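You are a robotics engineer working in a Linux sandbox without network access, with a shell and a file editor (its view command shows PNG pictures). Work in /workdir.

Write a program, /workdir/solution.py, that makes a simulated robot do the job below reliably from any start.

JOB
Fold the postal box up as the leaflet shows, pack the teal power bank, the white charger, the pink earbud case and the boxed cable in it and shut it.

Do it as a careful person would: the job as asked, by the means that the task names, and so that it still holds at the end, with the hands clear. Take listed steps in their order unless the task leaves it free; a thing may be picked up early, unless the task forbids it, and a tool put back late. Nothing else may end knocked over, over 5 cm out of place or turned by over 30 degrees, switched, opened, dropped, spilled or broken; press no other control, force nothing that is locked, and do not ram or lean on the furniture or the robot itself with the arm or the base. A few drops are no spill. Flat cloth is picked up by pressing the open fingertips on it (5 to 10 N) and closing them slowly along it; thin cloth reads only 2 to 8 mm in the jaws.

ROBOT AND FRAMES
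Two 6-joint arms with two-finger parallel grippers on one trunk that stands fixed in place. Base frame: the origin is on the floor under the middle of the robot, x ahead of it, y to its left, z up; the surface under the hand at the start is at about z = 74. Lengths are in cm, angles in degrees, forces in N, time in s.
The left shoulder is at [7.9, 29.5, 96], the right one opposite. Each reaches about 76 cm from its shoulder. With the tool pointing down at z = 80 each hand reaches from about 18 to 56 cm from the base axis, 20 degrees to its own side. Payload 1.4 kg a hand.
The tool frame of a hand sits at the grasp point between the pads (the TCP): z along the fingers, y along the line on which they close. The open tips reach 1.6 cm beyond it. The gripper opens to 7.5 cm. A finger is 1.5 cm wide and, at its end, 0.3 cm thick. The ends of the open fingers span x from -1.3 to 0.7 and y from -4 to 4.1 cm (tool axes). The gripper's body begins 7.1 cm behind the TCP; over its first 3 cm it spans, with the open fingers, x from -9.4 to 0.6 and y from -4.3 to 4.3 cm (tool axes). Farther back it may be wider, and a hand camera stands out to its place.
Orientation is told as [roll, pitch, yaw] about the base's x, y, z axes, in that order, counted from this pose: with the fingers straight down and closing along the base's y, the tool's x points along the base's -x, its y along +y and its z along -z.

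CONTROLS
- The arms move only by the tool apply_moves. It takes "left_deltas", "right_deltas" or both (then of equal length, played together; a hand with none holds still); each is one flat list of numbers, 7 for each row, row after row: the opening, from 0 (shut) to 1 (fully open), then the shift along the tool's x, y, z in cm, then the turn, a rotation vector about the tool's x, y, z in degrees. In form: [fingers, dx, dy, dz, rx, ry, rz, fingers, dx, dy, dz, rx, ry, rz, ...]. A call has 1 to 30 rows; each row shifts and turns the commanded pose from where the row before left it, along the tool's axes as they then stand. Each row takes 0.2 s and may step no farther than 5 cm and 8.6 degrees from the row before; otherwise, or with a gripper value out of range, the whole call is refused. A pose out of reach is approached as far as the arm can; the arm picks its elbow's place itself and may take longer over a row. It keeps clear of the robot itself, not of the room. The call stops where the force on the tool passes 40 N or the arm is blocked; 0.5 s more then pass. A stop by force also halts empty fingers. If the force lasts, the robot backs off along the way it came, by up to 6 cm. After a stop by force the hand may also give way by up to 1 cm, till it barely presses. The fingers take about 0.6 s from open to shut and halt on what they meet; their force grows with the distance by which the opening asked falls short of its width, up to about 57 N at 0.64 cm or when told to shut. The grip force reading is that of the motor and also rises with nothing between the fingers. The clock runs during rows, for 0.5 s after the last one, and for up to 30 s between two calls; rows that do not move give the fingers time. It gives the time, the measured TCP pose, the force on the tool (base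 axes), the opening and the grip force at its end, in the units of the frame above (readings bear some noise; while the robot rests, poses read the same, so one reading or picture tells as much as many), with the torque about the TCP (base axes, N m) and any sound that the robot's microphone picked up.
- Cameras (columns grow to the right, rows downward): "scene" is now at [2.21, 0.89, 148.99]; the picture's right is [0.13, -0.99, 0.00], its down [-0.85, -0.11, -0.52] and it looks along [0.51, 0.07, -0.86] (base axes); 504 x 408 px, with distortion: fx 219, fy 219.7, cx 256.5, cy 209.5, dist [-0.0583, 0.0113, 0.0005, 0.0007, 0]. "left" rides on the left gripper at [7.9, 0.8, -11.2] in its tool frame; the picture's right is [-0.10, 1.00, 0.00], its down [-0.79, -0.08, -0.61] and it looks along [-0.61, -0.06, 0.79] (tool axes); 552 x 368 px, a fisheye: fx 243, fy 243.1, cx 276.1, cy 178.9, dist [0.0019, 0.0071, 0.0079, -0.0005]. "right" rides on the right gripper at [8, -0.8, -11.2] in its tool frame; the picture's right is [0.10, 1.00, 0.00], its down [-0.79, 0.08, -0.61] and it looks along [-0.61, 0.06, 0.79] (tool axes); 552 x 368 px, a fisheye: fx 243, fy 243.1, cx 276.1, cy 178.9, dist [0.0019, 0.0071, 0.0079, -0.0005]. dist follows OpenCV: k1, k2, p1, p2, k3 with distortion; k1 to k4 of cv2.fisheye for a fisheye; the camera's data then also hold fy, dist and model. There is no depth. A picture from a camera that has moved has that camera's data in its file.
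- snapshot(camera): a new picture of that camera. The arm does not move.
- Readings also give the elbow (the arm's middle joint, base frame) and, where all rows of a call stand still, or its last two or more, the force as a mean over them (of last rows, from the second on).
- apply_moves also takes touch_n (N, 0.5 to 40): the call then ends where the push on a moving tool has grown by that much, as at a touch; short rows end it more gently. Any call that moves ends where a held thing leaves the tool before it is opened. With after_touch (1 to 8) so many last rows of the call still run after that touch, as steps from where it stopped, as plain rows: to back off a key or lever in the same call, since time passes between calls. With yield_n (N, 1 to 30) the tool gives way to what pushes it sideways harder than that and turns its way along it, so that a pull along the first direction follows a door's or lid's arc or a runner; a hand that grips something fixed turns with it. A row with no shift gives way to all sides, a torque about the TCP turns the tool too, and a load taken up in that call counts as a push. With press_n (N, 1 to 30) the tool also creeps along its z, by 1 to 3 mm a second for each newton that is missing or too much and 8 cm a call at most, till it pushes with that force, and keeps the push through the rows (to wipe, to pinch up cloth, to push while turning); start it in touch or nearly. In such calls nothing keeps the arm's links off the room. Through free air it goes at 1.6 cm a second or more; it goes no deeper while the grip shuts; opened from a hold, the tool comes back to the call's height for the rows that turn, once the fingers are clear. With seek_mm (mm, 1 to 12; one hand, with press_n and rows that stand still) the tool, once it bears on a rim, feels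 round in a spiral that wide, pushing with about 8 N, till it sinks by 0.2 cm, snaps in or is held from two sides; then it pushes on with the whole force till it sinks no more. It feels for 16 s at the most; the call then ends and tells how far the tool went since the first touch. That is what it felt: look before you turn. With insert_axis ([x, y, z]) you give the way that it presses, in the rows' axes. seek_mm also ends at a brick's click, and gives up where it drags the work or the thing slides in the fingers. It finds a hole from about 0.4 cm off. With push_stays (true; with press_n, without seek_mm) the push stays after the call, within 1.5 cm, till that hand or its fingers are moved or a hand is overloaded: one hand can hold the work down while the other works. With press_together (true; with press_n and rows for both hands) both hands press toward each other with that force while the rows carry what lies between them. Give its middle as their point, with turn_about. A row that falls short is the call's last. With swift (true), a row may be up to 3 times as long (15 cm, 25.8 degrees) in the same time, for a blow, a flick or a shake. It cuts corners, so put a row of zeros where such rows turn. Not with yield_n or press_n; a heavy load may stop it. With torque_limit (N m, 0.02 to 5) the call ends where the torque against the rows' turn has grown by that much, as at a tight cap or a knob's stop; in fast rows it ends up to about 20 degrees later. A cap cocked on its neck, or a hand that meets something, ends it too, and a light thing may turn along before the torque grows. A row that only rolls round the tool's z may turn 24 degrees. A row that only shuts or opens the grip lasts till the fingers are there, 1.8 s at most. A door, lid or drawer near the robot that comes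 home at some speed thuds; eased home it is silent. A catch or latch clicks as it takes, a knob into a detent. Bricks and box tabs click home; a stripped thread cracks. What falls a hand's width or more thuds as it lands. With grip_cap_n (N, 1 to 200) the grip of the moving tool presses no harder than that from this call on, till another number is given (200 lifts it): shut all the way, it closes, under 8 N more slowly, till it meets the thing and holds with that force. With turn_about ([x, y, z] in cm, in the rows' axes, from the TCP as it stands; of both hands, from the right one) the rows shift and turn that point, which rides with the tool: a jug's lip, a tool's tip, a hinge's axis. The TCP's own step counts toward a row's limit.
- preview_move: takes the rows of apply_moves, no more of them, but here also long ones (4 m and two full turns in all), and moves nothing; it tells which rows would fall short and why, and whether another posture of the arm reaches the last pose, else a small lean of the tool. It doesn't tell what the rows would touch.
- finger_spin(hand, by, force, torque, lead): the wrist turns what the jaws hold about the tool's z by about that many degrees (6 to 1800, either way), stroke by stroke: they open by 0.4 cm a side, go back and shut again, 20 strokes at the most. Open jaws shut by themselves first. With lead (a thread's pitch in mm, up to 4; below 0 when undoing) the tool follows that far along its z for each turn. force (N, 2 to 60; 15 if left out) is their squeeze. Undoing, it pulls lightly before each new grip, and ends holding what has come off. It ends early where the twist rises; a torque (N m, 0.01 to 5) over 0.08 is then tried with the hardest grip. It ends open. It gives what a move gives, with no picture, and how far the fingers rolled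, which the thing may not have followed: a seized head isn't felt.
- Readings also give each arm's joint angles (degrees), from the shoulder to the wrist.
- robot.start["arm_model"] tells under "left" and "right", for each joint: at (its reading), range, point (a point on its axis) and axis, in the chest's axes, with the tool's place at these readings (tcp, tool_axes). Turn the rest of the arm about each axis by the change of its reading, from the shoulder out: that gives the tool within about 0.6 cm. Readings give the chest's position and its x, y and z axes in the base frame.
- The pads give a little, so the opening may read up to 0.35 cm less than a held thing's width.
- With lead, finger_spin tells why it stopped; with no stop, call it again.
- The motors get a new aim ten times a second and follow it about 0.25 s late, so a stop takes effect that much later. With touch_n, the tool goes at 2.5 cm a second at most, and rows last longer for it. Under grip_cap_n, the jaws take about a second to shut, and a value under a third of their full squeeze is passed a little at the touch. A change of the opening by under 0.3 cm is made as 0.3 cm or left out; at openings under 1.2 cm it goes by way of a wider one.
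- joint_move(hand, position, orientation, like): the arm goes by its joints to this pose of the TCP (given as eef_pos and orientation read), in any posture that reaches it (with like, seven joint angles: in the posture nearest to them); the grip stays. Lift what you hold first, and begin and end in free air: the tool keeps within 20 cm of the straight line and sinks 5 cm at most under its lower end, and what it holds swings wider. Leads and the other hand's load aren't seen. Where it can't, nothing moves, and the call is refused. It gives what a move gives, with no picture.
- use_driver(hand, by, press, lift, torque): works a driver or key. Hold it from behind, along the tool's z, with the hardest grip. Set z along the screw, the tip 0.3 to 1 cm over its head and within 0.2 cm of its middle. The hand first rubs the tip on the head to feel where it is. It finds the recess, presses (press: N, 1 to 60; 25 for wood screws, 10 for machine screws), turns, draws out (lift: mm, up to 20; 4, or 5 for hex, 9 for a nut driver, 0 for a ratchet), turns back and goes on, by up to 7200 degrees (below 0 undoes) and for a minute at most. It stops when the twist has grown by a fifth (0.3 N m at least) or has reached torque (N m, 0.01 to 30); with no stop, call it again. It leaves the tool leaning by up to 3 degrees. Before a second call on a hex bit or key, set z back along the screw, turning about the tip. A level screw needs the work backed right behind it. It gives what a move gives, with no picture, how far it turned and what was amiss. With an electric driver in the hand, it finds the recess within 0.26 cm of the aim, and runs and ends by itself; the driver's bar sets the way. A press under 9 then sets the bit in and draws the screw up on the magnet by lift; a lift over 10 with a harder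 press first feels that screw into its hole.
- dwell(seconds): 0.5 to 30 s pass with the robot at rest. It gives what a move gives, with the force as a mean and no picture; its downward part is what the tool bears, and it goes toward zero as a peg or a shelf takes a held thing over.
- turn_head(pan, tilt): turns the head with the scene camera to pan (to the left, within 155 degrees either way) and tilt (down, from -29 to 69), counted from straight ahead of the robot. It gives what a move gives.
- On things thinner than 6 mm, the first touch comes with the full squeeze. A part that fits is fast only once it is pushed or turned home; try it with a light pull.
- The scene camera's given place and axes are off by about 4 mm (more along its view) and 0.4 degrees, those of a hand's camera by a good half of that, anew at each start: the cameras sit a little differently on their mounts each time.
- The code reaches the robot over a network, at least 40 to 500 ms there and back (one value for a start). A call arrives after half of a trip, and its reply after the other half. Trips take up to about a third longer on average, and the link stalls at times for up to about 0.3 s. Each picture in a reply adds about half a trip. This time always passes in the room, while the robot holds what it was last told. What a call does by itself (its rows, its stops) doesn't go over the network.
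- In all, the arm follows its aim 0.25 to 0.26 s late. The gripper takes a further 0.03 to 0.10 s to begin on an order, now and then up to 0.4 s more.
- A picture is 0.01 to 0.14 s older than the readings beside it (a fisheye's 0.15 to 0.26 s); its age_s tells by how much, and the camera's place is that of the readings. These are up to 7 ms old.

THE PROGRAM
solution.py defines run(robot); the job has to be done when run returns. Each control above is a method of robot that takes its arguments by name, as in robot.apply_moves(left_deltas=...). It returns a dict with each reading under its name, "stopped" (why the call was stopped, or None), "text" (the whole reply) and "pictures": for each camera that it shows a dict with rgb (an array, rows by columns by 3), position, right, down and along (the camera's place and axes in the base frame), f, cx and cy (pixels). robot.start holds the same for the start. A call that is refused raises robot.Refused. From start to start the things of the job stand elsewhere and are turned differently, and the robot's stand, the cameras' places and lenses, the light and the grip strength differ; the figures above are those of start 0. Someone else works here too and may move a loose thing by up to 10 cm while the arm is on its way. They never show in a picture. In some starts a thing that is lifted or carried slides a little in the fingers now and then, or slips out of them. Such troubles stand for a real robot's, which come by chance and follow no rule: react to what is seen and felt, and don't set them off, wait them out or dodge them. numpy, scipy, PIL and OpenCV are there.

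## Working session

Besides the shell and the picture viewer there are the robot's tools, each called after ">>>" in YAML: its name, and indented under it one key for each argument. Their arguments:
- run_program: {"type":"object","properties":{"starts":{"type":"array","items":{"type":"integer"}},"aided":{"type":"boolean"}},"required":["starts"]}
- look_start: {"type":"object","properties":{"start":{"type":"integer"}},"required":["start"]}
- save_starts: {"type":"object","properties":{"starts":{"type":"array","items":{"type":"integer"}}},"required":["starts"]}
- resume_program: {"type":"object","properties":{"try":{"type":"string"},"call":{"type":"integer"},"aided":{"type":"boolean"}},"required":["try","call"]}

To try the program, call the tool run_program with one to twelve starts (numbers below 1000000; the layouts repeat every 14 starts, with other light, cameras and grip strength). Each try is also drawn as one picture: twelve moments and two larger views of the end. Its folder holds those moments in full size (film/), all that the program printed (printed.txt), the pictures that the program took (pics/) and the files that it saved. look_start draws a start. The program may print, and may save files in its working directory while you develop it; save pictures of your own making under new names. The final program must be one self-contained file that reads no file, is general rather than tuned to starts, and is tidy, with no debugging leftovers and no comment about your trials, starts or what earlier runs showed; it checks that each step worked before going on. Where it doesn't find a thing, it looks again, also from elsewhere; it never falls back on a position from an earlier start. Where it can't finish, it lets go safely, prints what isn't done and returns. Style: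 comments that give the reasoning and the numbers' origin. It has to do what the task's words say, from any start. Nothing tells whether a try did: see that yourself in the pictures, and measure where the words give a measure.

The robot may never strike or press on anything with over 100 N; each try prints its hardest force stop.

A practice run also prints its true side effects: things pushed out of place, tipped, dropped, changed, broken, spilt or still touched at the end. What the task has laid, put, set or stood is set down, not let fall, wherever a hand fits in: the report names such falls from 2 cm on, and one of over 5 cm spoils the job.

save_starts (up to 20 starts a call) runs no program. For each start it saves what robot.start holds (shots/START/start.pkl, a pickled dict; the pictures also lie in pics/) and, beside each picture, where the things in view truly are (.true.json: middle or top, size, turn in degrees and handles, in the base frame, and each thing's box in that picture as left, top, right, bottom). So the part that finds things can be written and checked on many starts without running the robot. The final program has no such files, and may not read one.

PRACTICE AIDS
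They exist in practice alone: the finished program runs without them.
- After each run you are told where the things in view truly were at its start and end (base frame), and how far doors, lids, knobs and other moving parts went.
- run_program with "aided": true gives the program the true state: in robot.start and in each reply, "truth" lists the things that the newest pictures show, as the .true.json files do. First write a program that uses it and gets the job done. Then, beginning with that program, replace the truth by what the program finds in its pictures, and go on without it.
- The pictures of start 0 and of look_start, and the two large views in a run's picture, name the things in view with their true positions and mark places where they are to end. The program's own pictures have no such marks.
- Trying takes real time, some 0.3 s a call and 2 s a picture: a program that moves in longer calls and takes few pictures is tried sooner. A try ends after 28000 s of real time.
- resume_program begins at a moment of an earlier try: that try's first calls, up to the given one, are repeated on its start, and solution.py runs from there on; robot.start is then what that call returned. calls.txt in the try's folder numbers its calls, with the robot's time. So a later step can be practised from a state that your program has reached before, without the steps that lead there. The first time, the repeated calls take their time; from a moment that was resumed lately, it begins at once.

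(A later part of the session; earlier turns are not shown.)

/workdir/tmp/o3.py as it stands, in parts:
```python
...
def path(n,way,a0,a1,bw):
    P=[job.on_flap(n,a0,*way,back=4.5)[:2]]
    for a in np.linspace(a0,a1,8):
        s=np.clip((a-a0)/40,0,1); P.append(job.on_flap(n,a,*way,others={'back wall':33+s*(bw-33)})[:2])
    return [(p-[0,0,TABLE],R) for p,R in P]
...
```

>>> run_program:
  starts: [66,67,68,69,70,71,72,73,74,75,76,78]

```text
start 66: the program ran to its end; ended at 992 s after 699 calls; force stops 0; side effects: none; picture: runs/115_start66/film.png
truly, at the start (base frame, cm): postal box middle [50.4, -7.2, 74.1], turned -177.0 degrees; teal power bank middle [38.2, 33.2, 75.7], turned -29.0 degrees; postal box inside top [50.5, -7.4, 74.3], turned -177.0 degrees; white charger middle [45.3, 29.4, 75.7], turned -29.0 degrees; pink earbud case middle [51.8, 25.8, 75.7], turned -29.0 degrees; boxed cable middle [58.8, 22.0, 75.6], turned -29.0 degrees; postal box right side middle [38.9, -7.8, 74.1], turned to 0.0 degrees (shut 90.0, open 0.0); postal box right front ear middle [38.3, 3.4, 74.1], turned to -0.0 degrees (shut 90.0, open 0.0); work tray middle [48.4, 27.2, 74.3], turned -29.0 degrees; postal box right back ear middle [39.5, -18.8, 74.1], turned to 0.0 degrees (shut 90.0, open 0.0); postal box front wall middle [49.8, 3.9, 74.1], turned to -0.0 degrees (shut 90.0, open 0.0); postal box inner wall middle [49.5, 9.3, 74.1], turned to 0.0 degrees (shut 90.0, open 0.0); postal box wall top middle [49.7, 6.6, 74.1], turned to -0.0 degrees (shut 90.0, open 0.0); postal box back wall middle [51.1, -18.3, 74.1], turned to -0.0 degrees (shut 90.0, open 0.0); postal box right lid wing middle [41.1, -29.7, 74.1], turned to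 0.0 degrees (shut 90.0, open 0.0); postal box lid middle [51.6, -28.8, 74.1], turned to 0.0 degrees (shut 90.0, open 0.0)
truly, at the end (base frame, cm): postal box inside top [38.2, -5.8, 74.3], turned -180.0 degrees; postal box back wall middle [38.2, -14.4, 76.6], turned to 87.5 degrees (shut 90.0, open 0.0); work tray middle [48.4, 27.2, 74.3], turned -29.0 degrees; postal box right lid wing middle [29.4, -6.1, 76.7], turned to 87.8 degrees (shut 90.0, open 0.0); postal box right side middle [29.0, -5.6, 76.6], turned to 89.6 degrees (shut 90.0, open 0.0); postal box lid middle [38.2, -6.3, 78.6], turned to 94.8 degrees (shut 90.0, open 0.0)
truly, parts that move: postal box right side turns from 90 (shut) to 0 (open) degrees: 0 at the start, 0 to 135.8 on the way, 89.6 at the end; postal box right front ear turns from 90 (shut) to 0 (open) degrees: -0 at the start, -2.7 to 134.7 on the way, 89.6 at the end; postal box right back ear turns from 90 (shut) to 0 (open) degrees: 0 at the start, -2.7 to 170.2 on the way, 89.6 at the end; postal box front wall turns from 90 (shut) to 0 (open) degrees: -0 at the start, -0 to 90.6 on the way, 89.6 at the end; postal box inner wall turns from 90 (shut) to 0 (open) degrees: 0 at the start, 0 to 109.7 on the way, 102.4 at the end; postal box wall top turns from 90 (shut) to 0 (open) degrees: -0 at the start, -0 to 98.1 on the way, 76.6 at the end; postal box back wall turns from 90 (shut) to 0 (open) degrees: -0 at the start, -0.6 to 90.6 on the way, 87.5 at the end; postal box right lid wing turns from 90 (shut) to 0 (open) degrees: 0 at the start, 0 to 155.9 on the way, 87.8 at the end
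The box is folded, packed and shut.

start 67: the program ran to its end; ended at 1097 s after 732 calls; force stops 0; side effects: none; picture: runs/115_start67/film.png
truly, at the start (base frame, cm): postal box middle [52.5, -20.7, 74.1], turned 173.0 degrees; teal power bank middle [68.8, 9.2, 75.7], turned 178.0 degrees; postal box inside top [52.4, -20.8, 74.3], turned 173.0 degrees; white charger middle [60.8, 9.4, 75.7], turned 178.0 degrees; pink earbud case middle [53.5, 9.8, 75.7], turned 178.0 degrees; boxed cable middle [45.5, 10.1, 75.6], turned 178.0 degrees; postal box right side middle [41.0, -19.2, 74.1], turned to 0.0 degrees (shut 90.0, open 0.0); postal box right front ear middle [42.5, -8.0, 74.1], turned to -0.0 degrees (shut 90.0, open 0.0); postal box right back ear middle [39.6, -30.1, 74.1], turned to 0.0 degrees (shut 90.0, open 0.0); postal box front wall middle [53.9, -9.7, 74.1], turned to -0.0 degrees (shut 90.0, open 0.0); postal box wall top middle [54.3, -7.0, 74.1], turned to -0.0 degrees (shut 90.0, open 0.0); postal box inner wall middle [54.6, -4.3, 74.1], turned to 0.0 degrees (shut 90.0, open 0.0); work tray middle [57.1, 10.1, 74.3], turned 178.0 degrees; postal box back wall middle [51.0, -31.6, 74.1], turned to -0.0 degrees (shut 90.0, open 0.0); postal box right lid wing middle [39.1, -41.0, 74.1], turned to 0.0 degrees (shut 90.0, open 0.0); postal box lid middle [49.6, -42.1, 74.1], turned to 0.0 degrees (shut 90.0, open 0.0)
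truly, at the end (base frame, cm): postal box middle [39.8, -12.9, 74.1], turned -178.0 degrees; teal power bank middle [68.8, 9.2, 75.7], turned 178.0 degrees; postal box inside top [39.8, -13.0, 74.3], turned -178.0 degrees; white charger middle [60.8, 9.4, 75.7], turned 178.0 degrees; pink earbud case middle [53.5, 9.8, 75.7], turned 178.0 degrees; boxed cable middle [45.5, 10.1, 75.6], turned 178.0 degrees; postal box right lid wing middle [30.0, -35.1, 74.2], turned to 0.7 degrees (shut 90.0, open 0.0); postal box right back ear middle [30.5, -24.2, 76.5], turned to -0.7 degrees (shut 90.0, open 0.0); postal box lid flap middle [40.9, -44.6, 74.1], turned to 0.0 degrees (shut 90.0, open 0.0); postal box lid middle [40.5, -34.5, 74.2], turned to -0.0 degrees (shut 90.0, open 0.0); postal box back wall middle [40.2, -23.9, 74.2], turned to 0.0 degrees (shut 90.0, open 0.0); postal box right side middle [30.2, -13.2, 76.5], turned to 78.0 degrees (shut 90.0, open 0.0); postal box left lid wing middle [51.1, -34.5, 74.2], turned to 0.1 degrees (shut 90.0, open 0.0); postal box left back ear middle [50.0, -23.6, 76.4], turned to -0.2 degrees (shut 90.0, open 0.0); postal box right front ear middle [32.7, -4.1, 77.1], turned to 77.7 degrees (shut 90.0, open 0.0); postal box left side middle [49.7, -12.5, 76.5], turned to 73.9 degrees (shut 90.0, open 0.0)
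truly, parts that move: postal box right side turns from 90 (shut) to 0 (open) degrees: 0 at the start, 0 to 135.6 on the way, 78 at the end; postal box right front ear turns from 90 (shut) to 0 (open) degrees: -0 at the start, -2.4 to 126.4 on the way, 77.7 at the end; postal box right back ear turns from 90 (shut) to 0 (open) degrees: 0 at the start, -2.4 to 0.2 on the way, -0.7 at the end; postal box front wall turns from 90 (shut) to 0 (open) degrees: -0 at the start, -0 to 90.6 on the way, 50.6 at the end; postal box wall top turns from 90 (shut) to 0 (open) degrees: -0 at the start, -12.3 to 76.1 on the way, 7.9 at the end; postal box inner wall turns from 90 (shut) to 0 (open) degrees: 0 at the start, 0 to 126.3 on the way, 72.6 at the end; postal box back wall turns from 90 (shut) to 0 (open) degrees: -0 at the start, -0.4 to 2.5 on the way, 0 at the end; postal box right lid wing turns from 90 (shut) to 0 (open) degrees: 0 at the start, 0 to 0.9 on the way, 0.7 at the end
Setback: the front wall does not lock
Setback: the front wall does not lock
Setback: the front wall does not lock
Not done: the front wall is not locked; the back ears are not turned in; the back wall is not raised; the lid's flaps are not folded; the things are not all packed; the lid is not shut

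start 68: the program ran to its end; ended at 1174 s after 717 calls; force stops 0; side effects: none; picture: runs/115_start68/film.png
truly, at the start (base frame, cm): postal box middle [47.2, -18.1, 74.1], turned -168.0 degrees; teal power bank middle [64.5, 9.5, 75.7], turned 160.0 degrees; postal box inside top [47.2, -18.3, 74.3], turned -168.0 degrees; white charger middle [57.0, 12.1, 75.7], turned 160.0 degrees; pink earbud case middle [50.0, 14.7, 75.7], turned 160.0 degrees; boxed cable middle [42.5, 17.4, 75.6], turned 160.0 degrees; postal box right front ear middle [33.6, -9.5, 74.1], turned to -0.0 degrees (shut 90.0, open 0.0); postal box right side middle [35.9, -20.5, 74.1], turned to 0.0 degrees (shut 90.0, open 0.0); postal box front wall middle [44.9, -7.3, 74.1], turned to -0.0 degrees (shut 90.0, open 0.0); postal box wall top middle [44.4, -4.6, 74.1], turned to -0.0 degrees (shut 90.0, open 0.0); postal box inner wall middle [43.8, -2.0, 74.1], turned to -0.0 degrees (shut 90.0, open 0.0); postal box right back ear middle [38.2, -31.3, 74.1], turned to 0.0 degrees (shut 90.0, open 0.0); postal box back wall middle [49.5, -29.0, 74.1], turned to -0.0 degrees (shut 90.0, open 0.0); postal box left front ear middle [56.2, -4.8, 74.1], turned to -0.0 degrees (shut 90.0, open 0.0); postal box left side middle [58.5, -15.8, 74.1], turned to 0.0 degrees (shut 90.0, open 0.0); postal box right lid wing middle [41.4, -41.8, 74.1], turned to 0.0 degrees (shut 90.0, open 0.0)
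truly, at the end (base frame, cm): postal box middle [39.6, -12.7, 74.2], turned -179.0 degrees; teal power bank middle [64.5, 9.5, 75.7], turned 160.0 degrees; postal box inside top [39.6, -12.8, 74.3], turned -179.0 degrees; white charger middle [57.0, 12.1, 75.7], turned 160.0 degrees; pink earbud case middle [50.0, 14.7, 75.7], turned 160.0 degrees; boxed cable middle [42.5, 17.4, 75.6], turned 160.0 degrees; postal box right lid wing middle [29.6, -34.9, 74.2], turned to 1.2 degrees (shut 90.0, open 0.0); postal box lid flap middle [40.4, -44.4, 74.2], turned to 0.0 degrees (shut 90.0, open 0.0); postal box right back ear middle [30.1, -23.9, 76.5], turned to 0.2 degrees (shut 90.0, open 0.0); postal box lid middle [40.1, -34.3, 74.1], turned to 0.0 degrees (shut 90.0, open 0.0); postal box back wall middle [39.8, -23.7, 74.2], turned to -0.0 degrees (shut 90.0, open 0.0); postal box left lid wing middle [50.7, -34.3, 74.2], turned to 0.1 degrees (shut 90.0, open 0.0); postal box right side middle [29.9, -12.9, 76.5], turned to 76.5 degrees (shut 90.0, open 0.0); postal box left back ear middle [49.6, -23.4, 76.5], turned to 0.1 degrees (shut 90.0, open 0.0); postal box right front ear middle [32.4, -3.8, 77.1], turned to 76.7 degrees (shut 90.0, open 0.0); postal box left side middle [49.3, -12.4, 76.5], turned to 75.6 degrees (shut 90.0, open 0.0)
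truly, parts that move: postal box right front ear turns from 90 (shut) to 0 (open) degrees: -0 at the start, -0.1 to 136.2 on the way, 76.7 at the end; postal box right side turns from 90 (shut) to 0 (open) degrees: 0 at the start, 0 to 131.6 on the way, 76.5 at the end; postal box front wall turns from 90 (shut) to 0 (open) degrees: -0 at the start, -0 to 90.6 on the way, 50.9 at the end; postal box wall top turns from 90 (shut) to 0 (open) degrees: -0 at the start, -15.4 to 75.6 on the way, -0.8 at the end; postal box inner wall turns from 90 (shut) to 0 (open) degrees: -0 at the start, -0 to 122.7 on the way, 72.3 at the end; postal box right back ear turns from 90 (shut) to 0 (open) degrees: 0 at the start, 0 to 0.2 on the way, 0.2 at the end; postal box back wall turns from 90 (shut) to 0 (open) degrees: -0 at the start, -0.1 to 2.5 on the way, -0 at the end; postal box left front ear turns from 90 (shut) to 0 (open) degrees: -0 at the start, -0 to 124.7 on the way, 76 at the end
Setback: the front wall does not lock
Setback: the front wall does not lock
Setback: the front wall does not lock
Not done: the front wall is not locked; the back ears are not turned in; the back wall is not raised; the lid's flaps are not folded; the things are not all packed; the lid is not shut

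start 69: the program ran to its end; ended at 1331 s after 716 calls; force stops 0; side effects: none; picture: runs/115_start69/film.png
truly, at the start (base frame, cm): postal box middle [36.2, -5.5, 74.1], turned -178.0 degrees; teal power bank middle [59.1, 18.7, 75.7], turned 155.0 degrees; postal box inside top [36.2, -5.7, 74.3], turned -178.0 degrees; white charger middle [51.8, 22.0, 75.7], turned 155.0 degrees; pink earbud case middle [45.1, 25.2, 75.7], turned 155.0 degrees; boxed cable middle [37.9, 28.6, 75.6], turned 155.0 degrees; postal box right side middle [24.6, -5.9, 74.1], turned to 0.0 degrees (shut 90.0, open 0.0); postal box back wall middle [36.6, -16.6, 74.1], turned to -0.0 degrees (shut 90.0, open 0.0); postal box inner wall middle [35.6, 11.0, 74.1], turned to 0.0 degrees (shut 90.0, open 0.0); postal box right back ear middle [25.0, -16.9, 74.1], turned to 0.0 degrees (shut 90.0, open 0.0); postal box wall top middle [35.7, 8.3, 74.1], turned to -0.0 degrees (shut 90.0, open 0.0); postal box front wall middle [35.8, 5.6, 74.1], turned to -0.0 degrees (shut 90.0, open 0.0); work tray middle [48.6, 24.1, 74.3], turned 155.0 degrees; postal box right front ear middle [24.2, 5.3, 74.1], turned to -0.0 degrees (shut 90.0, open 0.0); postal box left side middle [47.7, -5.1, 74.1], turned to 0.0 degrees (shut 90.0, open 0.0); postal box left back ear middle [48.1, -16.1, 74.1], turned to 0.0 degrees (shut 90.0, open 0.0)
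truly, at the end (base frame, cm): postal box inside top [39.0, -5.3, 74.3], turned 180.0 degrees; postal box right back ear middle [32.5, -13.4, 76.6], turned to 89.4 degrees (shut 90.0, open 0.0); postal box back wall middle [38.9, -13.9, 76.6], turned to 87.5 degrees (shut 90.0, open 0.0); work tray middle [48.6, 24.1, 74.3], turned 155.0 degrees; postal box right lid wing middle [30.2, -5.5, 76.8], turned to 87.8 degrees (shut 90.0, open 0.0); postal box right side middle [29.8, -5.0, 76.6], turned to 89.8 degrees (shut 90.0, open 0.0); postal box lid middle [39.0, -5.8, 78.6], turned to 94.8 degrees (shut 90.0, open 0.0)
truly, parts that move: postal box right side turns from 90 (shut) to 0 (open) degrees: 0 at the start, 0 to 136.3 on the way, 89.8 at the end; postal box back wall turns from 90 (shut) to 0 (open) degrees: -0 at the start, -0.3 to 90.6 on the way, 87.5 at the end; postal box inner wall turns from 90 (shut) to 0 (open) degrees: 0 at the start, -0.1 to 109.8 on the way, 99.6 at the end; postal box right back ear turns from 90 (shut) to 0 (open) degrees: 0 at the start, -3.5 to 172 on the way, 89.4 at the end; postal box wall top turns from 90 (shut) to 0 (open) degrees: -0 at the start, -0.1 to 97.7 on the way, 79.4 at the end; postal box front wall turns from 90 (shut) to 0 (open) degrees: -0 at the start, -0 to 90.6 on the way, 89.5 at the end; postal box right front ear turns from 90 (shut) to 0 (open) degrees: -0 at the start, -3.5 to 127.2 on the way, 89.6 at the end; postal box left side turns from 90 (shut) to 0 (open) degrees: 0 at the start, 0 to 136.8 on the way, 90.1 at the end
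The box is folded, packed and shut.

start 70: the program ran to its end; ended at 1394 s after 1109 calls; force stops 0; side effects: none; picture: runs/115_start70/film.png
truly, at the start (base frame, cm): postal box middle [42.1, -12.9, 74.1], turned 176.0 degrees; teal power bank middle [62.7, 11.8, 75.7], turned 148.0 degrees; postal box inside top [42.0, -13.1, 74.3], turned 176.0 degrees; white charger middle [55.9, 16.0, 75.7], turned 148.0 degrees; pink earbud case middle [49.6, 20.0, 75.7], turned 148.0 degrees; boxed cable middle [42.8, 24.2, 75.6], turned 148.0 degrees; postal box right side middle [30.5, -12.1, 74.1], turned to 0.0 degrees (shut 90.0, open 0.0); postal box right front ear middle [31.3, -0.8, 74.1], turned to -0.0 degrees (shut 90.0, open 0.0); postal box front wall middle [42.8, -1.8, 74.1], turned to -0.0 degrees (shut 90.0, open 0.0); postal box wall top middle [43.0, 0.9, 74.1], turned to -0.0 degrees (shut 90.0, open 0.0); postal box right back ear middle [29.8, -23.1, 74.1], turned to 0.0 degrees (shut 90.0, open 0.0); postal box inner wall middle [43.2, 3.6, 74.1], turned to 0.0 degrees (shut 90.0, open 0.0); postal box back wall middle [41.3, -23.9, 74.1], turned to -0.0 degrees (shut 90.0, open 0.0); postal box left side middle [53.6, -13.7, 74.1], turned to 0.0 degrees (shut 90.0, open 0.0); postal box left front ear middle [54.4, -2.5, 74.1], turned to -0.0 degrees (shut 90.0, open 0.0); postal box right lid wing middle [30.0, -34.0, 74.1], turned to 0.0 degrees (shut 90.0, open 0.0)
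truly, at the end (base frame, cm): postal box inside top [39.2, -4.9, 74.3], turned 178.0 degrees; postal box back wall middle [38.8, -13.5, 76.6], turned to 87.7 degrees (shut 90.0, open 0.0); postal box right lid wing middle [30.4, -4.9, 76.7], turned to 89.3 degrees (shut 90.0, open 0.0); postal box right side middle [30.1, -4.4, 76.6], turned to 91.2 degrees (shut 90.0, open 0.0); postal box lid middle [39.1, -5.5, 78.6], turned to 94.6 degrees (shut 90.0, open 0.0); work tray middle [52.9, 18.4, 74.3], turned 148.0 degrees
truly, parts that move: postal box right side turns from 90 (shut) to 0 (open) degrees: 0 at the start, 0 to 135.5 on the way, 91.2 at the end; postal box right front ear turns from 90 (shut) to 0 (open) degrees: -0 at the start, -2.3 to 124.2 on the way, 89.6 at the end; postal box front wall turns from 90 (shut) to 0 (open) degrees: -0 at the start, -0 to 90.6 on the way, 89.5 at the end; postal box wall top turns from 90 (shut) to 0 (open) degrees: -0 at the start, -0.1 to 98.4 on the way, 78.8 at the end; postal box right back ear turns from 90 (shut) to 0 (open) degrees: 0 at the start, -2.3 to 172 on the way, 89.8 at the end; postal box inner wall turns from 90 (shut) to 0 (open) degrees: 0 at the start, -0.1 to 108.4 on the way, 100.2 at the end; postal box back wall turns from 90 (shut) to 0 (open) degrees: -0 at the start, -0.6 to 90.7 on the way, 87.7 at the end; postal box left side turns from 90 (shut) to 0 (open) degrees: 0 at the start, 0 to 133.4 on the way, 89.5 at the end
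Setback: the far side does not stay bent
The box is folded, packed and shut.

start 71: the program ran to its end; ended at 1229 s after 870 calls; force stops 1, the hardest at 40 N; side effects: none; picture: runs/115_start71/film.png
truly, at the start (base frame, cm): postal box middle [35.1, -6.6, 74.1], turned -164.0 degrees; teal power bank middle [55.1, 28.7, 75.7], turned -170.0 degrees; postal box inside top [35.2, -6.7, 74.3], turned -164.0 degrees; white charger middle [47.3, 27.3, 75.7], turned -170.0 degrees; pink earbud case middle [40.0, 26.1, 75.7], turned -170.0 degrees; boxed cable middle [32.1, 24.8, 75.6], turned -170.0 degrees; postal box right front ear middle [20.9, 1.1, 74.1], turned to -0.0 degrees (shut 90.0, open 0.0); postal box front wall middle [32.1, 4.1, 74.1], turned to -0.0 degrees (shut 90.0, open 0.0); postal box wall top middle [31.4, 6.7, 74.1], turned to -0.0 degrees (shut 90.0, open 0.0); postal box inner wall middle [30.6, 9.3, 74.1], turned to 0.0 degrees (shut 90.0, open 0.0); postal box right side middle [24.0, -9.7, 74.1], turned to 0.0 degrees (shut 90.0, open 0.0); work tray middle [43.4, 27.1, 74.3], turned -170.0 degrees; postal box left front ear middle [43.2, 7.4, 74.1], turned to -0.0 degrees (shut 90.0, open 0.0); postal box left side middle [46.3, -3.4, 74.1], turned to 0.0 degrees (shut 90.0, open 0.0); postal box right back ear middle [27.0, -20.3, 74.1], turned to 0.0 degrees (shut 90.0, open 0.0); postal box back wall middle [38.1, -17.2, 74.1], turned to -0.0 degrees (shut 90.0, open 0.0)
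truly, at the end (base frame, cm): work tray middle [43.4, 27.1, 74.3], turned -170.0 degrees; postal box right back ear middle [32.4, -13.3, 76.6], turned to 89.4 degrees (shut 90.0, open 0.0); postal box back wall middle [38.9, -13.8, 76.6], turned to 88.0 degrees (shut 90.0, open 0.0); postal box right lid wing middle [30.4, -5.3, 76.8], turned to 89.7 degrees (shut 90.0, open 0.0); postal box right side middle [29.9, -4.9, 76.6], turned to 89.4 degrees (shut 90.0, open 0.0); postal box lid middle [39.1, -5.7, 78.7], turned to 93.8 degrees (shut 90.0, open 0.0)
truly, parts that move: postal box right front ear turns from 90 (shut) to 0 (open) degrees: -0 at the start, -1.5 to 126.2 on the way, 89.6 at the end; postal box front wall turns from 90 (shut) to 0 (open) degrees: -0 at the start, -0 to 90.6 on the way, 89.6 at the end; postal box wall top turns from 90 (shut) to 0 (open) degrees: -0 at the start, -0.1 to 97.1 on the way, 79.6 at the end; postal box inner wall turns from 90 (shut) to 0 (open) degrees: 0 at the start, -0.1 to 109.6 on the way, 100.8 at the end; postal box right side turns from 90 (shut) to 0 (open) degrees: 0 at the start, 0 to 135.1 on the way, 89.4 at the end; postal box left front ear turns from 90 (shut) to 0 (open) degrees: -0 at the start, -0 to 117.6 on the way, 89.6 at the end; postal box left side turns from 90 (shut) to 0 (open) degrees: 0 at the start, 0 to 131.6 on the way, 89.5 at the end; postal box right back ear turns from 90 (shut) to 0 (open) degrees: 0 at the start, -1.5 to 171.2 on the way, 89.4 at the end
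The box is folded, packed and shut.

start 72: the program ran to its end; ended at 1189 s after 851 calls; force stops 1, the hardest at 40 N; side effects: none; picture: runs/115_start72/film.png
truly, at the start (base frame, cm): postal box middle [35.9, -11.2, 74.1], turned -159.0 degrees; teal power bank middle [39.8, 27.6, 75.7], turned -26.0 degrees; postal box inside top [36.0, -11.4, 74.3], turned -159.0 degrees; white charger middle [47.0, 24.1, 75.7], turned -26.0 degrees; pink earbud case middle [53.6, 20.8, 75.7], turned -26.0 degrees; boxed cable middle [60.8, 17.3, 75.6], turned -26.0 degrees; postal box front wall middle [31.8, -0.9, 74.1], turned to -0.0 degrees (shut 90.0, open 0.0); postal box right front ear middle [21.0, -5.0, 74.1], turned to -0.0 degrees (shut 90.0, open 0.0); postal box wall top middle [30.8, 1.6, 74.1], turned to -0.0 degrees (shut 90.0, open 0.0); postal box inner wall middle [29.9, 4.1, 74.1], turned to 0.0 degrees (shut 90.0, open 0.0); postal box right side middle [25.1, -15.4, 74.1], turned to 0.0 degrees (shut 90.0, open 0.0); postal box left front ear middle [42.5, 3.5, 74.1], turned to -0.0 degrees (shut 90.0, open 0.0); postal box left side middle [46.7, -7.0, 74.1], turned to 0.0 degrees (shut 90.0, open 0.0); postal box right back ear middle [29.2, -25.7, 74.1], turned to 0.0 degrees (shut 90.0, open 0.0); postal box back wall middle [40.0, -21.5, 74.1], turned to -0.0 degrees (shut 90.0, open 0.0); work tray middle [50.2, 22.0, 74.3], turned -26.0 degrees
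truly, at the end (base frame, cm): postal box middle [39.3, -6.0, 74.1], turned 177.0 degrees; postal box inside top [39.3, -6.2, 74.3], turned 177.0 degrees; postal box right back ear middle [32.4, -14.0, 76.5], turned to 89.5 degrees (shut 90.0, open 0.0); postal box back wall middle [38.8, -14.7, 76.6], turned to 87.6 degrees (shut 90.0, open 0.0); work tray middle [50.2, 22.0, 74.3], turned -26.0 degrees; postal box right lid wing middle [30.6, -6.0, 76.7], turned to 90.6 degrees (shut 90.0, open 0.0); postal box right side middle [30.2, -5.5, 76.6], turned to 90.9 degrees (shut 90.0, open 0.0); postal box lid middle [39.3, -6.7, 78.6], turned to 94.7 degrees (shut 90.0, open 0.0)
truly, parts that move: postal box front wall turns from 90 (shut) to 0 (open) degrees: -0 at the start, -0 to 90.6 on the way, 89.5 at the end; postal box right front ear turns from 90 (shut) to 0 (open) degrees: -0 at the start, -0.1 to 127.9 on the way, 89.6 at the end; postal box wall top turns from 90 (shut) to 0 (open) degrees: -0 at the start, -0.1 to 98.2 on the way, 78.7 at the end; postal box inner wall turns from 90 (shut) to 0 (open) degrees: 0 at the start, 0 to 110.1 on the way, 100.2 at the end; postal box right side turns from 90 (shut) to 0 (open) degrees: 0 at the start, 0 to 133.1 on the way, 90.9 at the end; postal box left front ear turns from 90 (shut) to 0 (open) degrees: -0 at the start, -0 to 122.5 on the way, 89.6 at the end; postal box left side turns from 90 (shut) to 0 (open) degrees: 0 at the start, 0 to 132.3 on the way, 89.6 at the end; postal box right back ear turns from 90 (shut) to 0 (open) degrees: 0 at the start, -0.5 to 170.9 on the way, 89.5 at the end
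The box is folded, packed and shut.

start 73: the program ran to its end; ended at 1158 s after 727 calls; force stops 0; side effects: none; picture: runs/115_start73/film.png
truly, at the start (base frame, cm): postal box middle [48.0, -6.6, 74.1], turned -178.0 degrees; teal power bank middle [50.2, 21.2, 75.7], turned 24.0 degrees; postal box inside top [48.0, -6.8, 74.3], turned -178.0 degrees; white charger middle [57.5, 24.5, 75.7], turned 24.0 degrees; pink earbud case middle [64.3, 27.4, 75.7], turned 24.0 degrees; boxed cable middle [71.6, 30.6, 75.6], turned 24.0 degrees; postal box right side middle [36.5, -7.0, 74.1], turned to 0.0 degrees (shut 90.0, open 0.0); postal box right front ear middle [36.1, 4.2, 74.1], turned to -0.0 degrees (shut 90.0, open 0.0); postal box right back ear middle [36.8, -18.0, 74.1], turned to 0.0 degrees (shut 90.0, open 0.0); postal box inner wall middle [47.5, 9.9, 74.1], turned to 0.0 degrees (shut 90.0, open 0.0); postal box front wall middle [47.7, 4.4, 74.1], turned to -0.0 degrees (shut 90.0, open 0.0); postal box wall top middle [47.6, 7.2, 74.1], turned to -0.0 degrees (shut 90.0, open 0.0); work tray middle [61.2, 25.6, 74.3], turned 24.0 degrees; postal box back wall middle [48.4, -17.7, 74.1], turned to -0.0 degrees (shut 90.0, open 0.0); postal box right lid wing middle [38.1, -28.9, 74.1], turned to 0.0 degrees (shut 90.0, open 0.0); postal box left front ear middle [59.2, 5.0, 74.1], turned to -0.0 degrees (shut 90.0, open 0.0)
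truly, at the end (base frame, cm): postal box inside top [38.6, -6.1, 74.3], turned 179.0 degrees; postal box right back ear middle [32.0, -14.1, 76.6], turned to 89.6 degrees (shut 90.0, open 0.0); postal box back wall middle [38.4, -14.7, 76.6], turned to 87.5 degrees (shut 90.0, open 0.0); postal box right lid wing middle [29.9, -6.2, 76.7], turned to 87.8 degrees (shut 90.0, open 0.0); postal box right side middle [29.5, -5.7, 76.6], turned to 89.6 degrees (shut 90.0, open 0.0); postal box lid middle [38.6, -6.6, 78.6], turned to 94.8 degrees (shut 90.0, open 0.0)
truly, parts that move: postal box right side turns from 90 (shut) to 0 (open) degrees: 0 at the start, 0 to 135.2 on the way, 89.6 at the end; postal box right front ear turns from 90 (shut) to 0 (open) degrees: -0 at the start, -1.8 to 123.5 on the way, 89.6 at the end; postal box right back ear turns from 90 (shut) to 0 (open) degrees: 0 at the start, -1.7 to 172 on the way, 89.6 at the end; postal box inner wall turns from 90 (shut) to 0 (open) degrees: 0 at the start, 0 to 109.6 on the way, 99.4 at the end; postal box front wall turns from 90 (shut) to 0 (open) degrees: -0 at the start, -0 to 90.6 on the way, 89.5 at the end; postal box wall top turns from 90 (shut) to 0 (open) degrees: -0 at the start, -0.1 to 97.8 on the way, 79.6 at the end; postal box back wall turns from 90 (shut) to 0 (open) degrees: -0 at the start, -0.5 to 90.6 on the way, 87.5 at the end; postal box right lid wing turns from 90 (shut) to 0 (open) degrees: 0 at the start, 0 to 157.3 on the way, 87.8 at the end
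The box is folded, packed and shut.

start 74: the program ran to its end; ended at 1273 s after 767 calls; force stops 1, the hardest at 40 N; side effects: none; picture: runs/115_start74/film.png
truly, at the start (base frame, cm): postal box middle [44.1, -13.5, 74.1], turned 174.0 degrees; teal power bank middle [61.0, 15.6, 75.7], turned 169.0 degrees; postal box inside top [44.1, -13.7, 74.3], turned 174.0 degrees; white charger middle [53.1, 17.0, 75.7], turned 169.0 degrees; pink earbud case middle [45.9, 18.5, 75.7], turned 169.0 degrees; boxed cable middle [38.0, 20.1, 75.6], turned 169.0 degrees; postal box right side middle [32.6, -12.3, 74.1], turned to 0.0 degrees (shut 90.0, open 0.0); postal box right front ear middle [33.8, -1.1, 74.1], turned to -0.0 degrees (shut 90.0, open 0.0); postal box front wall middle [45.3, -2.5, 74.1], turned to -0.0 degrees (shut 90.0, open 0.0); postal box wall top middle [45.5, 0.2, 74.1], turned to -0.0 degrees (shut 90.0, open 0.0); postal box right back ear middle [31.5, -23.3, 74.1], turned to 0.0 degrees (shut 90.0, open 0.0); postal box inner wall middle [45.8, 2.9, 74.1], turned to 0.0 degrees (shut 90.0, open 0.0); postal box back wall middle [42.9, -24.6, 74.1], turned to -0.0 degrees (shut 90.0, open 0.0); postal box left side middle [55.6, -14.7, 74.1], turned to 0.0 degrees (shut 90.0, open 0.0); postal box left front ear middle [56.8, -3.6, 74.1], turned to -0.0 degrees (shut 90.0, open 0.0); postal box right lid wing middle [31.3, -34.3, 74.1], turned to 0.0 degrees (shut 90.0, open 0.0)
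truly, at the end (base frame, cm): postal box inside top [38.6, -5.9, 74.3], turned -179.0 degrees; postal box back wall middle [38.8, -14.5, 76.6], turned to 87.5 degrees (shut 90.0, open 0.0); postal box right lid wing middle [29.9, -6.4, 76.7], turned to 87.8 degrees (shut 90.0, open 0.0); postal box right side middle [29.5, -5.9, 76.6], turned to 89.6 degrees (shut 90.0, open 0.0); postal box lid middle [38.6, -6.5, 78.6], turned to 94.7 degrees (shut 90.0, open 0.0); work tray middle [49.5, 18.2, 74.3], turned 169.0 degrees
truly, parts that move: postal box right side turns from 90 (shut) to 0 (open) degrees: 0 at the start, 0 to 135.7 on the way, 89.6 at the end; postal box right front ear turns from 90 (shut) to 0 (open) degrees: -0 at the start, -2.3 to 133.5 on the way, 89.6 at the end; postal box front wall turns from 90 (shut) to 0 (open) degrees: -0 at the start, -0.3 to 90.6 on the way, 89.5 at the end; postal box wall top turns from 90 (shut) to 0 (open) degrees: -0 at the start, -0 to 97.4 on the way, 80.5 at the end; postal box right back ear turns from 90 (shut) to 0 (open) degrees: 0 at the start, -2.3 to 166.9 on the way, 89.8 at the end; postal box inner wall turns from 90 (shut) to 0 (open) degrees: 0 at the start, 0 to 109.1 on the way, 98.5 at the end; postal box back wall turns from 90 (shut) to 0 (open) degrees: -0 at the start, -0.8 to 90.6 on the way, 87.5 at the end; postal box left side turns from 90 (shut) to 0 (open) degrees: 0 at the start, 0 to 137.6 on the way, 90 at the end
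The box is folded, packed and shut.

start 75: the program ran to its end; ended at 1240 s after 785 calls; force stops 0; side effects: none; picture: runs/115_start75/film.png
truly, at the start (base frame, cm): postal box middle [49.1, -19.6, 74.1], turned 158.0 degrees; teal power bank middle [57.5, 8.3, 75.7], turned 148.0 degrees; postal box inside top [49.1, -19.7, 74.3], turned 158.0 degrees; white charger middle [50.6, 12.5, 75.7], turned 148.0 degrees; pink earbud case middle [44.4, 16.5, 75.7], turned 148.0 degrees; boxed cable middle [37.7, 20.8, 75.6], turned 148.0 degrees; postal box right side middle [38.4, -15.2, 74.1], turned to 0.0 degrees (shut 90.0, open 0.0); work tray middle [47.7, 14.9, 74.3], turned 148.0 degrees; postal box right front ear middle [42.6, -4.8, 74.1], turned to -0.0 degrees (shut 90.0, open 0.0); postal box right back ear middle [34.3, -25.5, 74.1], turned to 0.0 degrees (shut 90.0, open 0.0); postal box front wall middle [53.3, -9.3, 74.1], turned to -0.0 degrees (shut 90.0, open 0.0); postal box wall top middle [54.3, -6.7, 74.1], turned to -0.0 degrees (shut 90.0, open 0.0); postal box back wall middle [45.0, -29.8, 74.1], turned to -0.0 degrees (shut 90.0, open 0.0); postal box inner wall middle [55.3, -4.2, 74.1], turned to 0.0 degrees (shut 90.0, open 0.0); postal box right lid wing middle [31.1, -36.0, 74.1], turned to 0.0 degrees (shut 90.0, open 0.0); postal box lid middle [41.1, -39.6, 74.1], turned to 0.0 degrees (shut 90.0, open 0.0)
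truly, at the end (base frame, cm): postal box inside top [39.3, -6.2, 74.3], turned -180.0 degrees; postal box right back ear middle [32.9, -14.4, 76.6], turned to 90.4 degrees (shut 90.0, open 0.0); postal box back wall middle [39.3, -14.8, 76.6], turned to 87.9 degrees (shut 90.0, open 0.0); postal box right lid wing middle [30.6, -6.5, 76.7], turned to 90.5 degrees (shut 90.0, open 0.0); postal box right side middle [30.1, -6.1, 76.6], turned to 89.6 degrees (shut 90.0, open 0.0); postal box lid middle [39.3, -6.7, 78.6], turned to 94.4 degrees (shut 90.0, open 0.0); work tray middle [47.7, 14.9, 74.3], turned 148.0 degrees
truly, parts that move: postal box right side turns from 90 (shut) to 0 (open) degrees: 0 at the start, 0 to 136.7 on the way, 89.6 at the end; postal box right front ear turns from 90 (shut) to 0 (open) degrees: -0 at the start, -4.4 to 122.2 on the way, 89.6 at the end; postal box right back ear turns from 90 (shut) to 0 (open) degrees: 0 at the start, -4.4 to 170.6 on the way, 90.4 at the end; postal box front wall turns from 90 (shut) to 0 (open) degrees: -0 at the start, -0 to 90.6 on the way, 89.5 at the end; postal box wall top turns from 90 (shut) to 0 (open) degrees: -0 at the start, -0.1 to 97.7 on the way, 78.9 at the end; postal box back wall turns from 90 (shut) to 0 (open) degrees: -0 at the start, -0.8 to 90.6 on the way, 87.9 at the end; postal box inner wall turns from 90 (shut) to 0 (open) degrees: 0 at the start, 0 to 109.3 on the way, 100.1 at the end; postal box right lid wing turns from 90 (shut) to 0 (open) degrees: 0 at the start, 0 to 162.8 on the way, 90.5 at the end
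The box is folded, packed and shut.

start 76: the program ran to its end; ended at 1519 s after 1033 calls; force stops 2, the hardest at 40 N; side effects: none; picture: runs/115_start76/film.png
truly, at the start (base frame, cm): postal box middle [45.8, -15.0, 74.1], turned -178.0 degrees; teal power bank middle [52.9, 14.8, 75.7], turned 5.0 degrees; postal box inside top [45.8, -15.2, 74.3], turned -178.0 degrees; white charger middle [60.8, 15.6, 75.7], turned 5.0 degrees; pink earbud case middle [68.2, 16.2, 75.7], turned 5.0 degrees; boxed cable middle [76.2, 16.9, 75.6], turned 5.0 degrees; postal box right side middle [34.2, -15.5, 74.1], turned to 0.0 degrees (shut 90.0, open 0.0); postal box right front ear middle [33.8, -4.2, 74.1], turned to -0.0 degrees (shut 90.0, open 0.0); postal box inner wall middle [45.1, 1.5, 74.1], turned to 0.0 degrees (shut 90.0, open 0.0); postal box right back ear middle [34.7, -26.5, 74.1], turned to 0.0 degrees (shut 90.0, open 0.0); postal box wall top middle [45.2, -1.2, 74.1], turned to -0.0 degrees (shut 90.0, open 0.0); postal box front wall middle [45.4, -4.0, 74.1], turned to -0.0 degrees (shut 90.0, open 0.0); postal box back wall middle [46.2, -26.1, 74.1], turned to -0.0 degrees (shut 90.0, open 0.0); postal box right lid wing middle [36.1, -37.4, 74.1], turned to 0.0 degrees (shut 90.0, open 0.0); work tray middle [64.7, 15.4, 74.3], turned 5.0 degrees; postal box left side middle [57.3, -14.6, 74.1], turned to 0.0 degrees (shut 90.0, open 0.0)
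truly, at the end (base frame, cm): postal box middle [40.1, -1.4, 74.1], turned 178.0 degrees; teal power bank middle [43.0, -4.1, 75.3], turned 86.0 degrees; postal box inside top [40.1, -1.6, 74.3], turned 178.0 degrees; white charger middle [34.9, -2.8, 75.3], turned -15.0 degrees; pink earbud case middle [36.4, 3.2, 75.3], turned 87.0 degrees; boxed cable middle [44.5, 2.2, 75.2], turned 88.0 degrees; postal box lid flap middle [39.6, -19.2, 94.1], turned to 53.8 degrees (shut 90.0, open 0.0); postal box right lid wing middle [30.7, -15.0, 86.0], turned to 80.5 degrees (shut 90.0, open 0.0); postal box lid middle [39.6, -16.8, 85.0], turned to 20.6 degrees (shut 90.0, open 0.0); postal box left lid wing middle [48.4, -15.5, 86.0], turned to 88.8 degrees (shut 90.0, open 0.0); postal box right back ear middle [33.4, -9.6, 76.6], turned to 87.1 degrees (shut 90.0, open 0.0); postal box back wall middle [39.8, -11.7, 75.9], turned to 45.1 degrees (shut 90.0, open 0.0); postal box left back ear middle [46.3, -10.0, 76.6], turned to 88.8 degrees (shut 90.0, open 0.0); postal box right front ear middle [34.1, 7.1, 76.6], turned to 89.6 degrees (shut 90.0, open 0.0); postal box wall top middle [40.4, 7.0, 79.0], turned to 80.6 degrees (shut 90.0, open 0.0); postal box right side middle [31.0, -1.1, 76.6], turned to 89.7 degrees (shut 90.0, open 0.0)
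truly, parts that move: postal box right side turns from 90 (shut) to 0 (open) degrees: 0 at the start, 0 to 134.7 on the way, 89.7 at the end; postal box right front ear turns from 90 (shut) to 0 (open) degrees: -0 at the start, -1 to 127.6 on the way, 89.6 at the end; postal box inner wall turns from 90 (shut) to 0 (open) degrees: 0 at the start, 0 to 106.4 on the way, 98.5 at the end; postal box right back ear turns from 90 (shut) to 0 (open) degrees: 0 at the start, -1 to 166.9 on the way, 87.1 at the end; postal box wall top turns from 90 (shut) to 0 (open) degrees: -0 at the start, -0 to 97.6 on the way, 80.6 at the end; postal box front wall turns from 90 (shut) to 0 (open) degrees: -0 at the start, -0.2 to 90.6 on the way, 89.5 at the end; postal box back wall turns from 90 (shut) to 0 (open) degrees: -0 at the start, -1.1 to 91.3 on the way, 45.1 at the end; postal box right lid wing turns from 90 (shut) to 0 (open) degrees: 0 at the start, 0 to 156.4 on the way, 80.5 at the end
Setback: the lid does not come down
Setback: the lid does not come down
Setback: the lid does not come down
Not done: the lid is not shut

start 78: the program ran to its end; ended at 765 s after 585 calls; force stops 1, the hardest at 46 N; side effects: none; picture: runs/115_start78/film.png
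truly, at the start (base frame, cm): postal box middle [37.4, -21.5, 74.1], turned 167.0 degrees; teal power bank middle [68.8, 14.3, 75.7], turned -170.0 degrees; postal box inside top [37.3, -21.7, 74.3], turned 167.0 degrees; white charger middle [60.9, 12.8, 75.7], turned -170.0 degrees; pink earbud case middle [53.6, 11.7, 75.7], turned -170.0 degrees; boxed cable middle [45.7, 10.3, 75.6], turned -170.0 degrees; postal box right side middle [26.1, -19.0, 74.1], turned to 0.0 degrees (shut 90.0, open 0.0); postal box back wall middle [35.0, -32.4, 74.1], turned to -0.0 degrees (shut 90.0, open 0.0); postal box front wall middle [39.8, -10.7, 74.1], turned to -0.0 degrees (shut 90.0, open 0.0); postal box left side middle [48.7, -24.1, 74.1], turned to 0.0 degrees (shut 90.0, open 0.0); postal box wall top middle [40.4, -8.1, 74.1], turned to -0.0 degrees (shut 90.0, open 0.0); postal box right back ear middle [23.7, -29.8, 74.1], turned to 0.0 degrees (shut 90.0, open 0.0); postal box right front ear middle [28.6, -8.0, 74.1], turned to -0.0 degrees (shut 90.0, open 0.0); postal box left back ear middle [46.2, -34.8, 74.1], turned to 0.0 degrees (shut 90.0, open 0.0); postal box inner wall middle [41.0, -5.4, 74.1], turned to -0.0 degrees (shut 90.0, open 0.0); postal box left front ear middle [51.1, -13.1, 74.1], turned to -0.0 degrees (shut 90.0, open 0.0)
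truly, at the end (base frame, cm): postal box middle [41.2, -15.6, 74.1], turned 178.0 degrees; teal power bank middle [68.8, 14.3, 75.7], turned -170.0 degrees; postal box inside top [41.2, -15.8, 74.3], turned 178.0 degrees; white charger middle [60.9, 12.8, 75.7], turned -170.0 degrees; pink earbud case middle [53.6, 11.7, 75.7], turned -170.0 degrees; boxed cable middle [45.7, 10.3, 75.6], turned -170.0 degrees; postal box right lid wing middle [29.7, -37.1, 74.2], turned to 0.1 degrees (shut 90.0, open 0.0); postal box right back ear middle [30.9, -26.2, 76.4], turned to -0.0 degrees (shut 90.0, open 0.0); postal box lid flap middle [39.8, -47.3, 74.2], turned to 0.0 degrees (shut 90.0, open 0.0); postal box lid middle [40.3, -37.3, 74.2], turned to -0.1 degrees (shut 90.0, open 0.0); postal box back wall middle [40.7, -26.7, 74.2], turned to 0.1 degrees (shut 90.0, open 0.0); postal box right side middle [31.3, -15.2, 76.5], turned to 72.9 degrees (shut 90.0, open 0.0); postal box left lid wing middle [50.8, -38.0, 74.2], turned to 0.1 degrees (shut 90.0, open 0.0); postal box left back ear middle [50.6, -27.1, 76.4], turned to -0.8 degrees (shut 90.0, open 0.0); postal box right front ear middle [34.2, -5.7, 77.2], turned to 63.7 degrees (shut 90.0, open 0.0); postal box left side middle [51.1, -16.1, 76.4], turned to 71.4 degrees (shut 90.0, open 0.0)
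truly, parts that move: postal box right side turns from 90 (shut) to 0 (open) degrees: 0 at the start, 0 to 132.1 on the way, 72.9 at the end; postal box back wall turns from 90 (shut) to 0 (open) degrees: -0 at the start, -0.3 to 0.5 on the way, 0.1 at the end; postal box front wall turns from 90 (shut) to 0 (open) degrees: -0 at the start, -0.2 to 90.6 on the way, 22.8 at the end; postal box left side turns from 90 (shut) to 0 (open) degrees: 0 at the start, 0 to 134.7 on the way, 71.4 at the end; postal box wall top turns from 90 (shut) to 0 (open) degrees: -0 at the start, -0 to 97.4 on the way, 51.2 at the end; postal box right back ear turns from 90 (shut) to 0 (open) degrees: 0 at the start, 0 to 0.1 on the way, -0 at the end; postal box right front ear turns from 90 (shut) to 0 (open) degrees: -0 at the start, -0.1 to 123.6 on the way, 63.7 at the end; postal box left back ear turns from 90 (shut) to 0 (open) degrees: 0 at the start, -1 to 0.1 on the way, -0.8 at the end
Setback: the front wall has stayed down
Setback: the front wall does not lock
Setback: the front wall has stayed down
Not done: the front wall is not locked; the back ears are not turned in; the back wall is not raised; the lid's flaps are not folded; the things are not all packed; the lid is not shut
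```

```bash
cd /workdir; ls runs/115_start67 runs/115_start67/pics | head -30; for s in 67 68 78 76; do ls runs/115_start$s/pics/*.png | wc -l; done; cat runs/115_start67/pics/$(ls runs/115_start67/pics | grep json | sed -n 40p) | head -c 900
```

```text
runs/115_start67:
calls.txt
film
film.png
pics
printed.txt
solution.py

runs/115_start67/pics:
000_left.json
000_left.png
000_right.json
000_right.png
000_scene.json
000_scene.png
005_scene.json
005_scene.png
009_right.json
009_right.png
012_right.json
012_right.png
025_right.json
025_right.png
050_right.json
050_right.png
053_right.json
053_right.png
067_right.json
067_right.png
095_right.json
68
67
55
123
{"position": [37.16, -29.05, 95.22], "right": [-0.9864, -0.1621, 0.0238], "down": [-0.1143, 0.785, 0.6089], "along": [-0.1175, 0.598, -0.7929], "f": 243.0, "cx": 276.1, "cy": 178.9, "fy": 243.1, "dist": [0.0019, 0.0071, 0.0079, -0.0005], "model": "fisheye", "age_s": 0.238}
```

View /workdir/runs/115_start67/film.png

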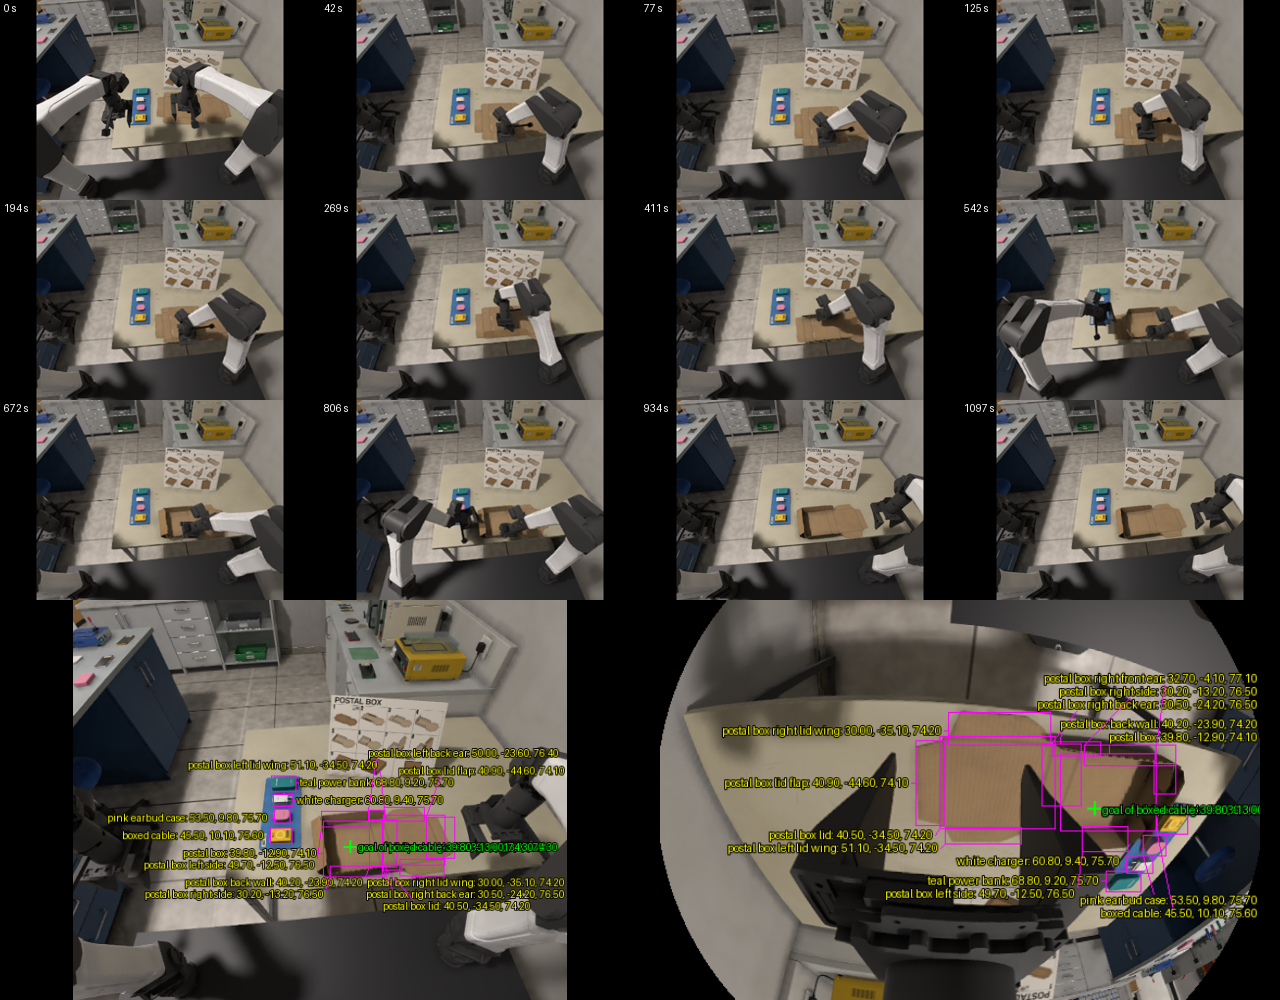

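```bash
cd /workdir; cat > tmp/w5.py <<'P'
import glob,sys,os,json
from PIL import Image,ImageDraw
rows=[]
for s in sys.argv[1:]:
    fs=sorted(glob.glob(f'runs/115_start{s}/pics/*_left.png'),key=lambda f:int(os.path.basename(f).split('_')[0]))[1:]
    print(s,[(int(os.path.basename(f).split('_')[0])) for f in fs][:14])
    rows.append(fs[:8])
W,H=414,276
im=Image.new('RGB',(4*W,2*H*len(rows)))
for r,fs in enumerate(rows):
    for i,f in enumerate(fs):
        p=Image.open(f).convert('RGB').resize((W,H)); ImageDraw.Draw(p).text((3,3),f[14:16]+' '+os.path.basename(f),fill='yellow')
        im.paste(p,((i%4)*W,(2*r+i//4)*H))
im.save('tmp/o.png')
P
python tmp/w5.py 67 68 78
```

```text
67 [438, 445, 451, 457, 464, 479, 489, 536, 560, 574, 587, 601, 625, 640]
68 [382, 388, 396, 411, 422, 467, 482, 522, 546, 561, 584, 599, 611, 626]
78 [403, 411, 417, 423, 438, 449, 482, 502, 515, 526, 546, 570, 590, 624]
```

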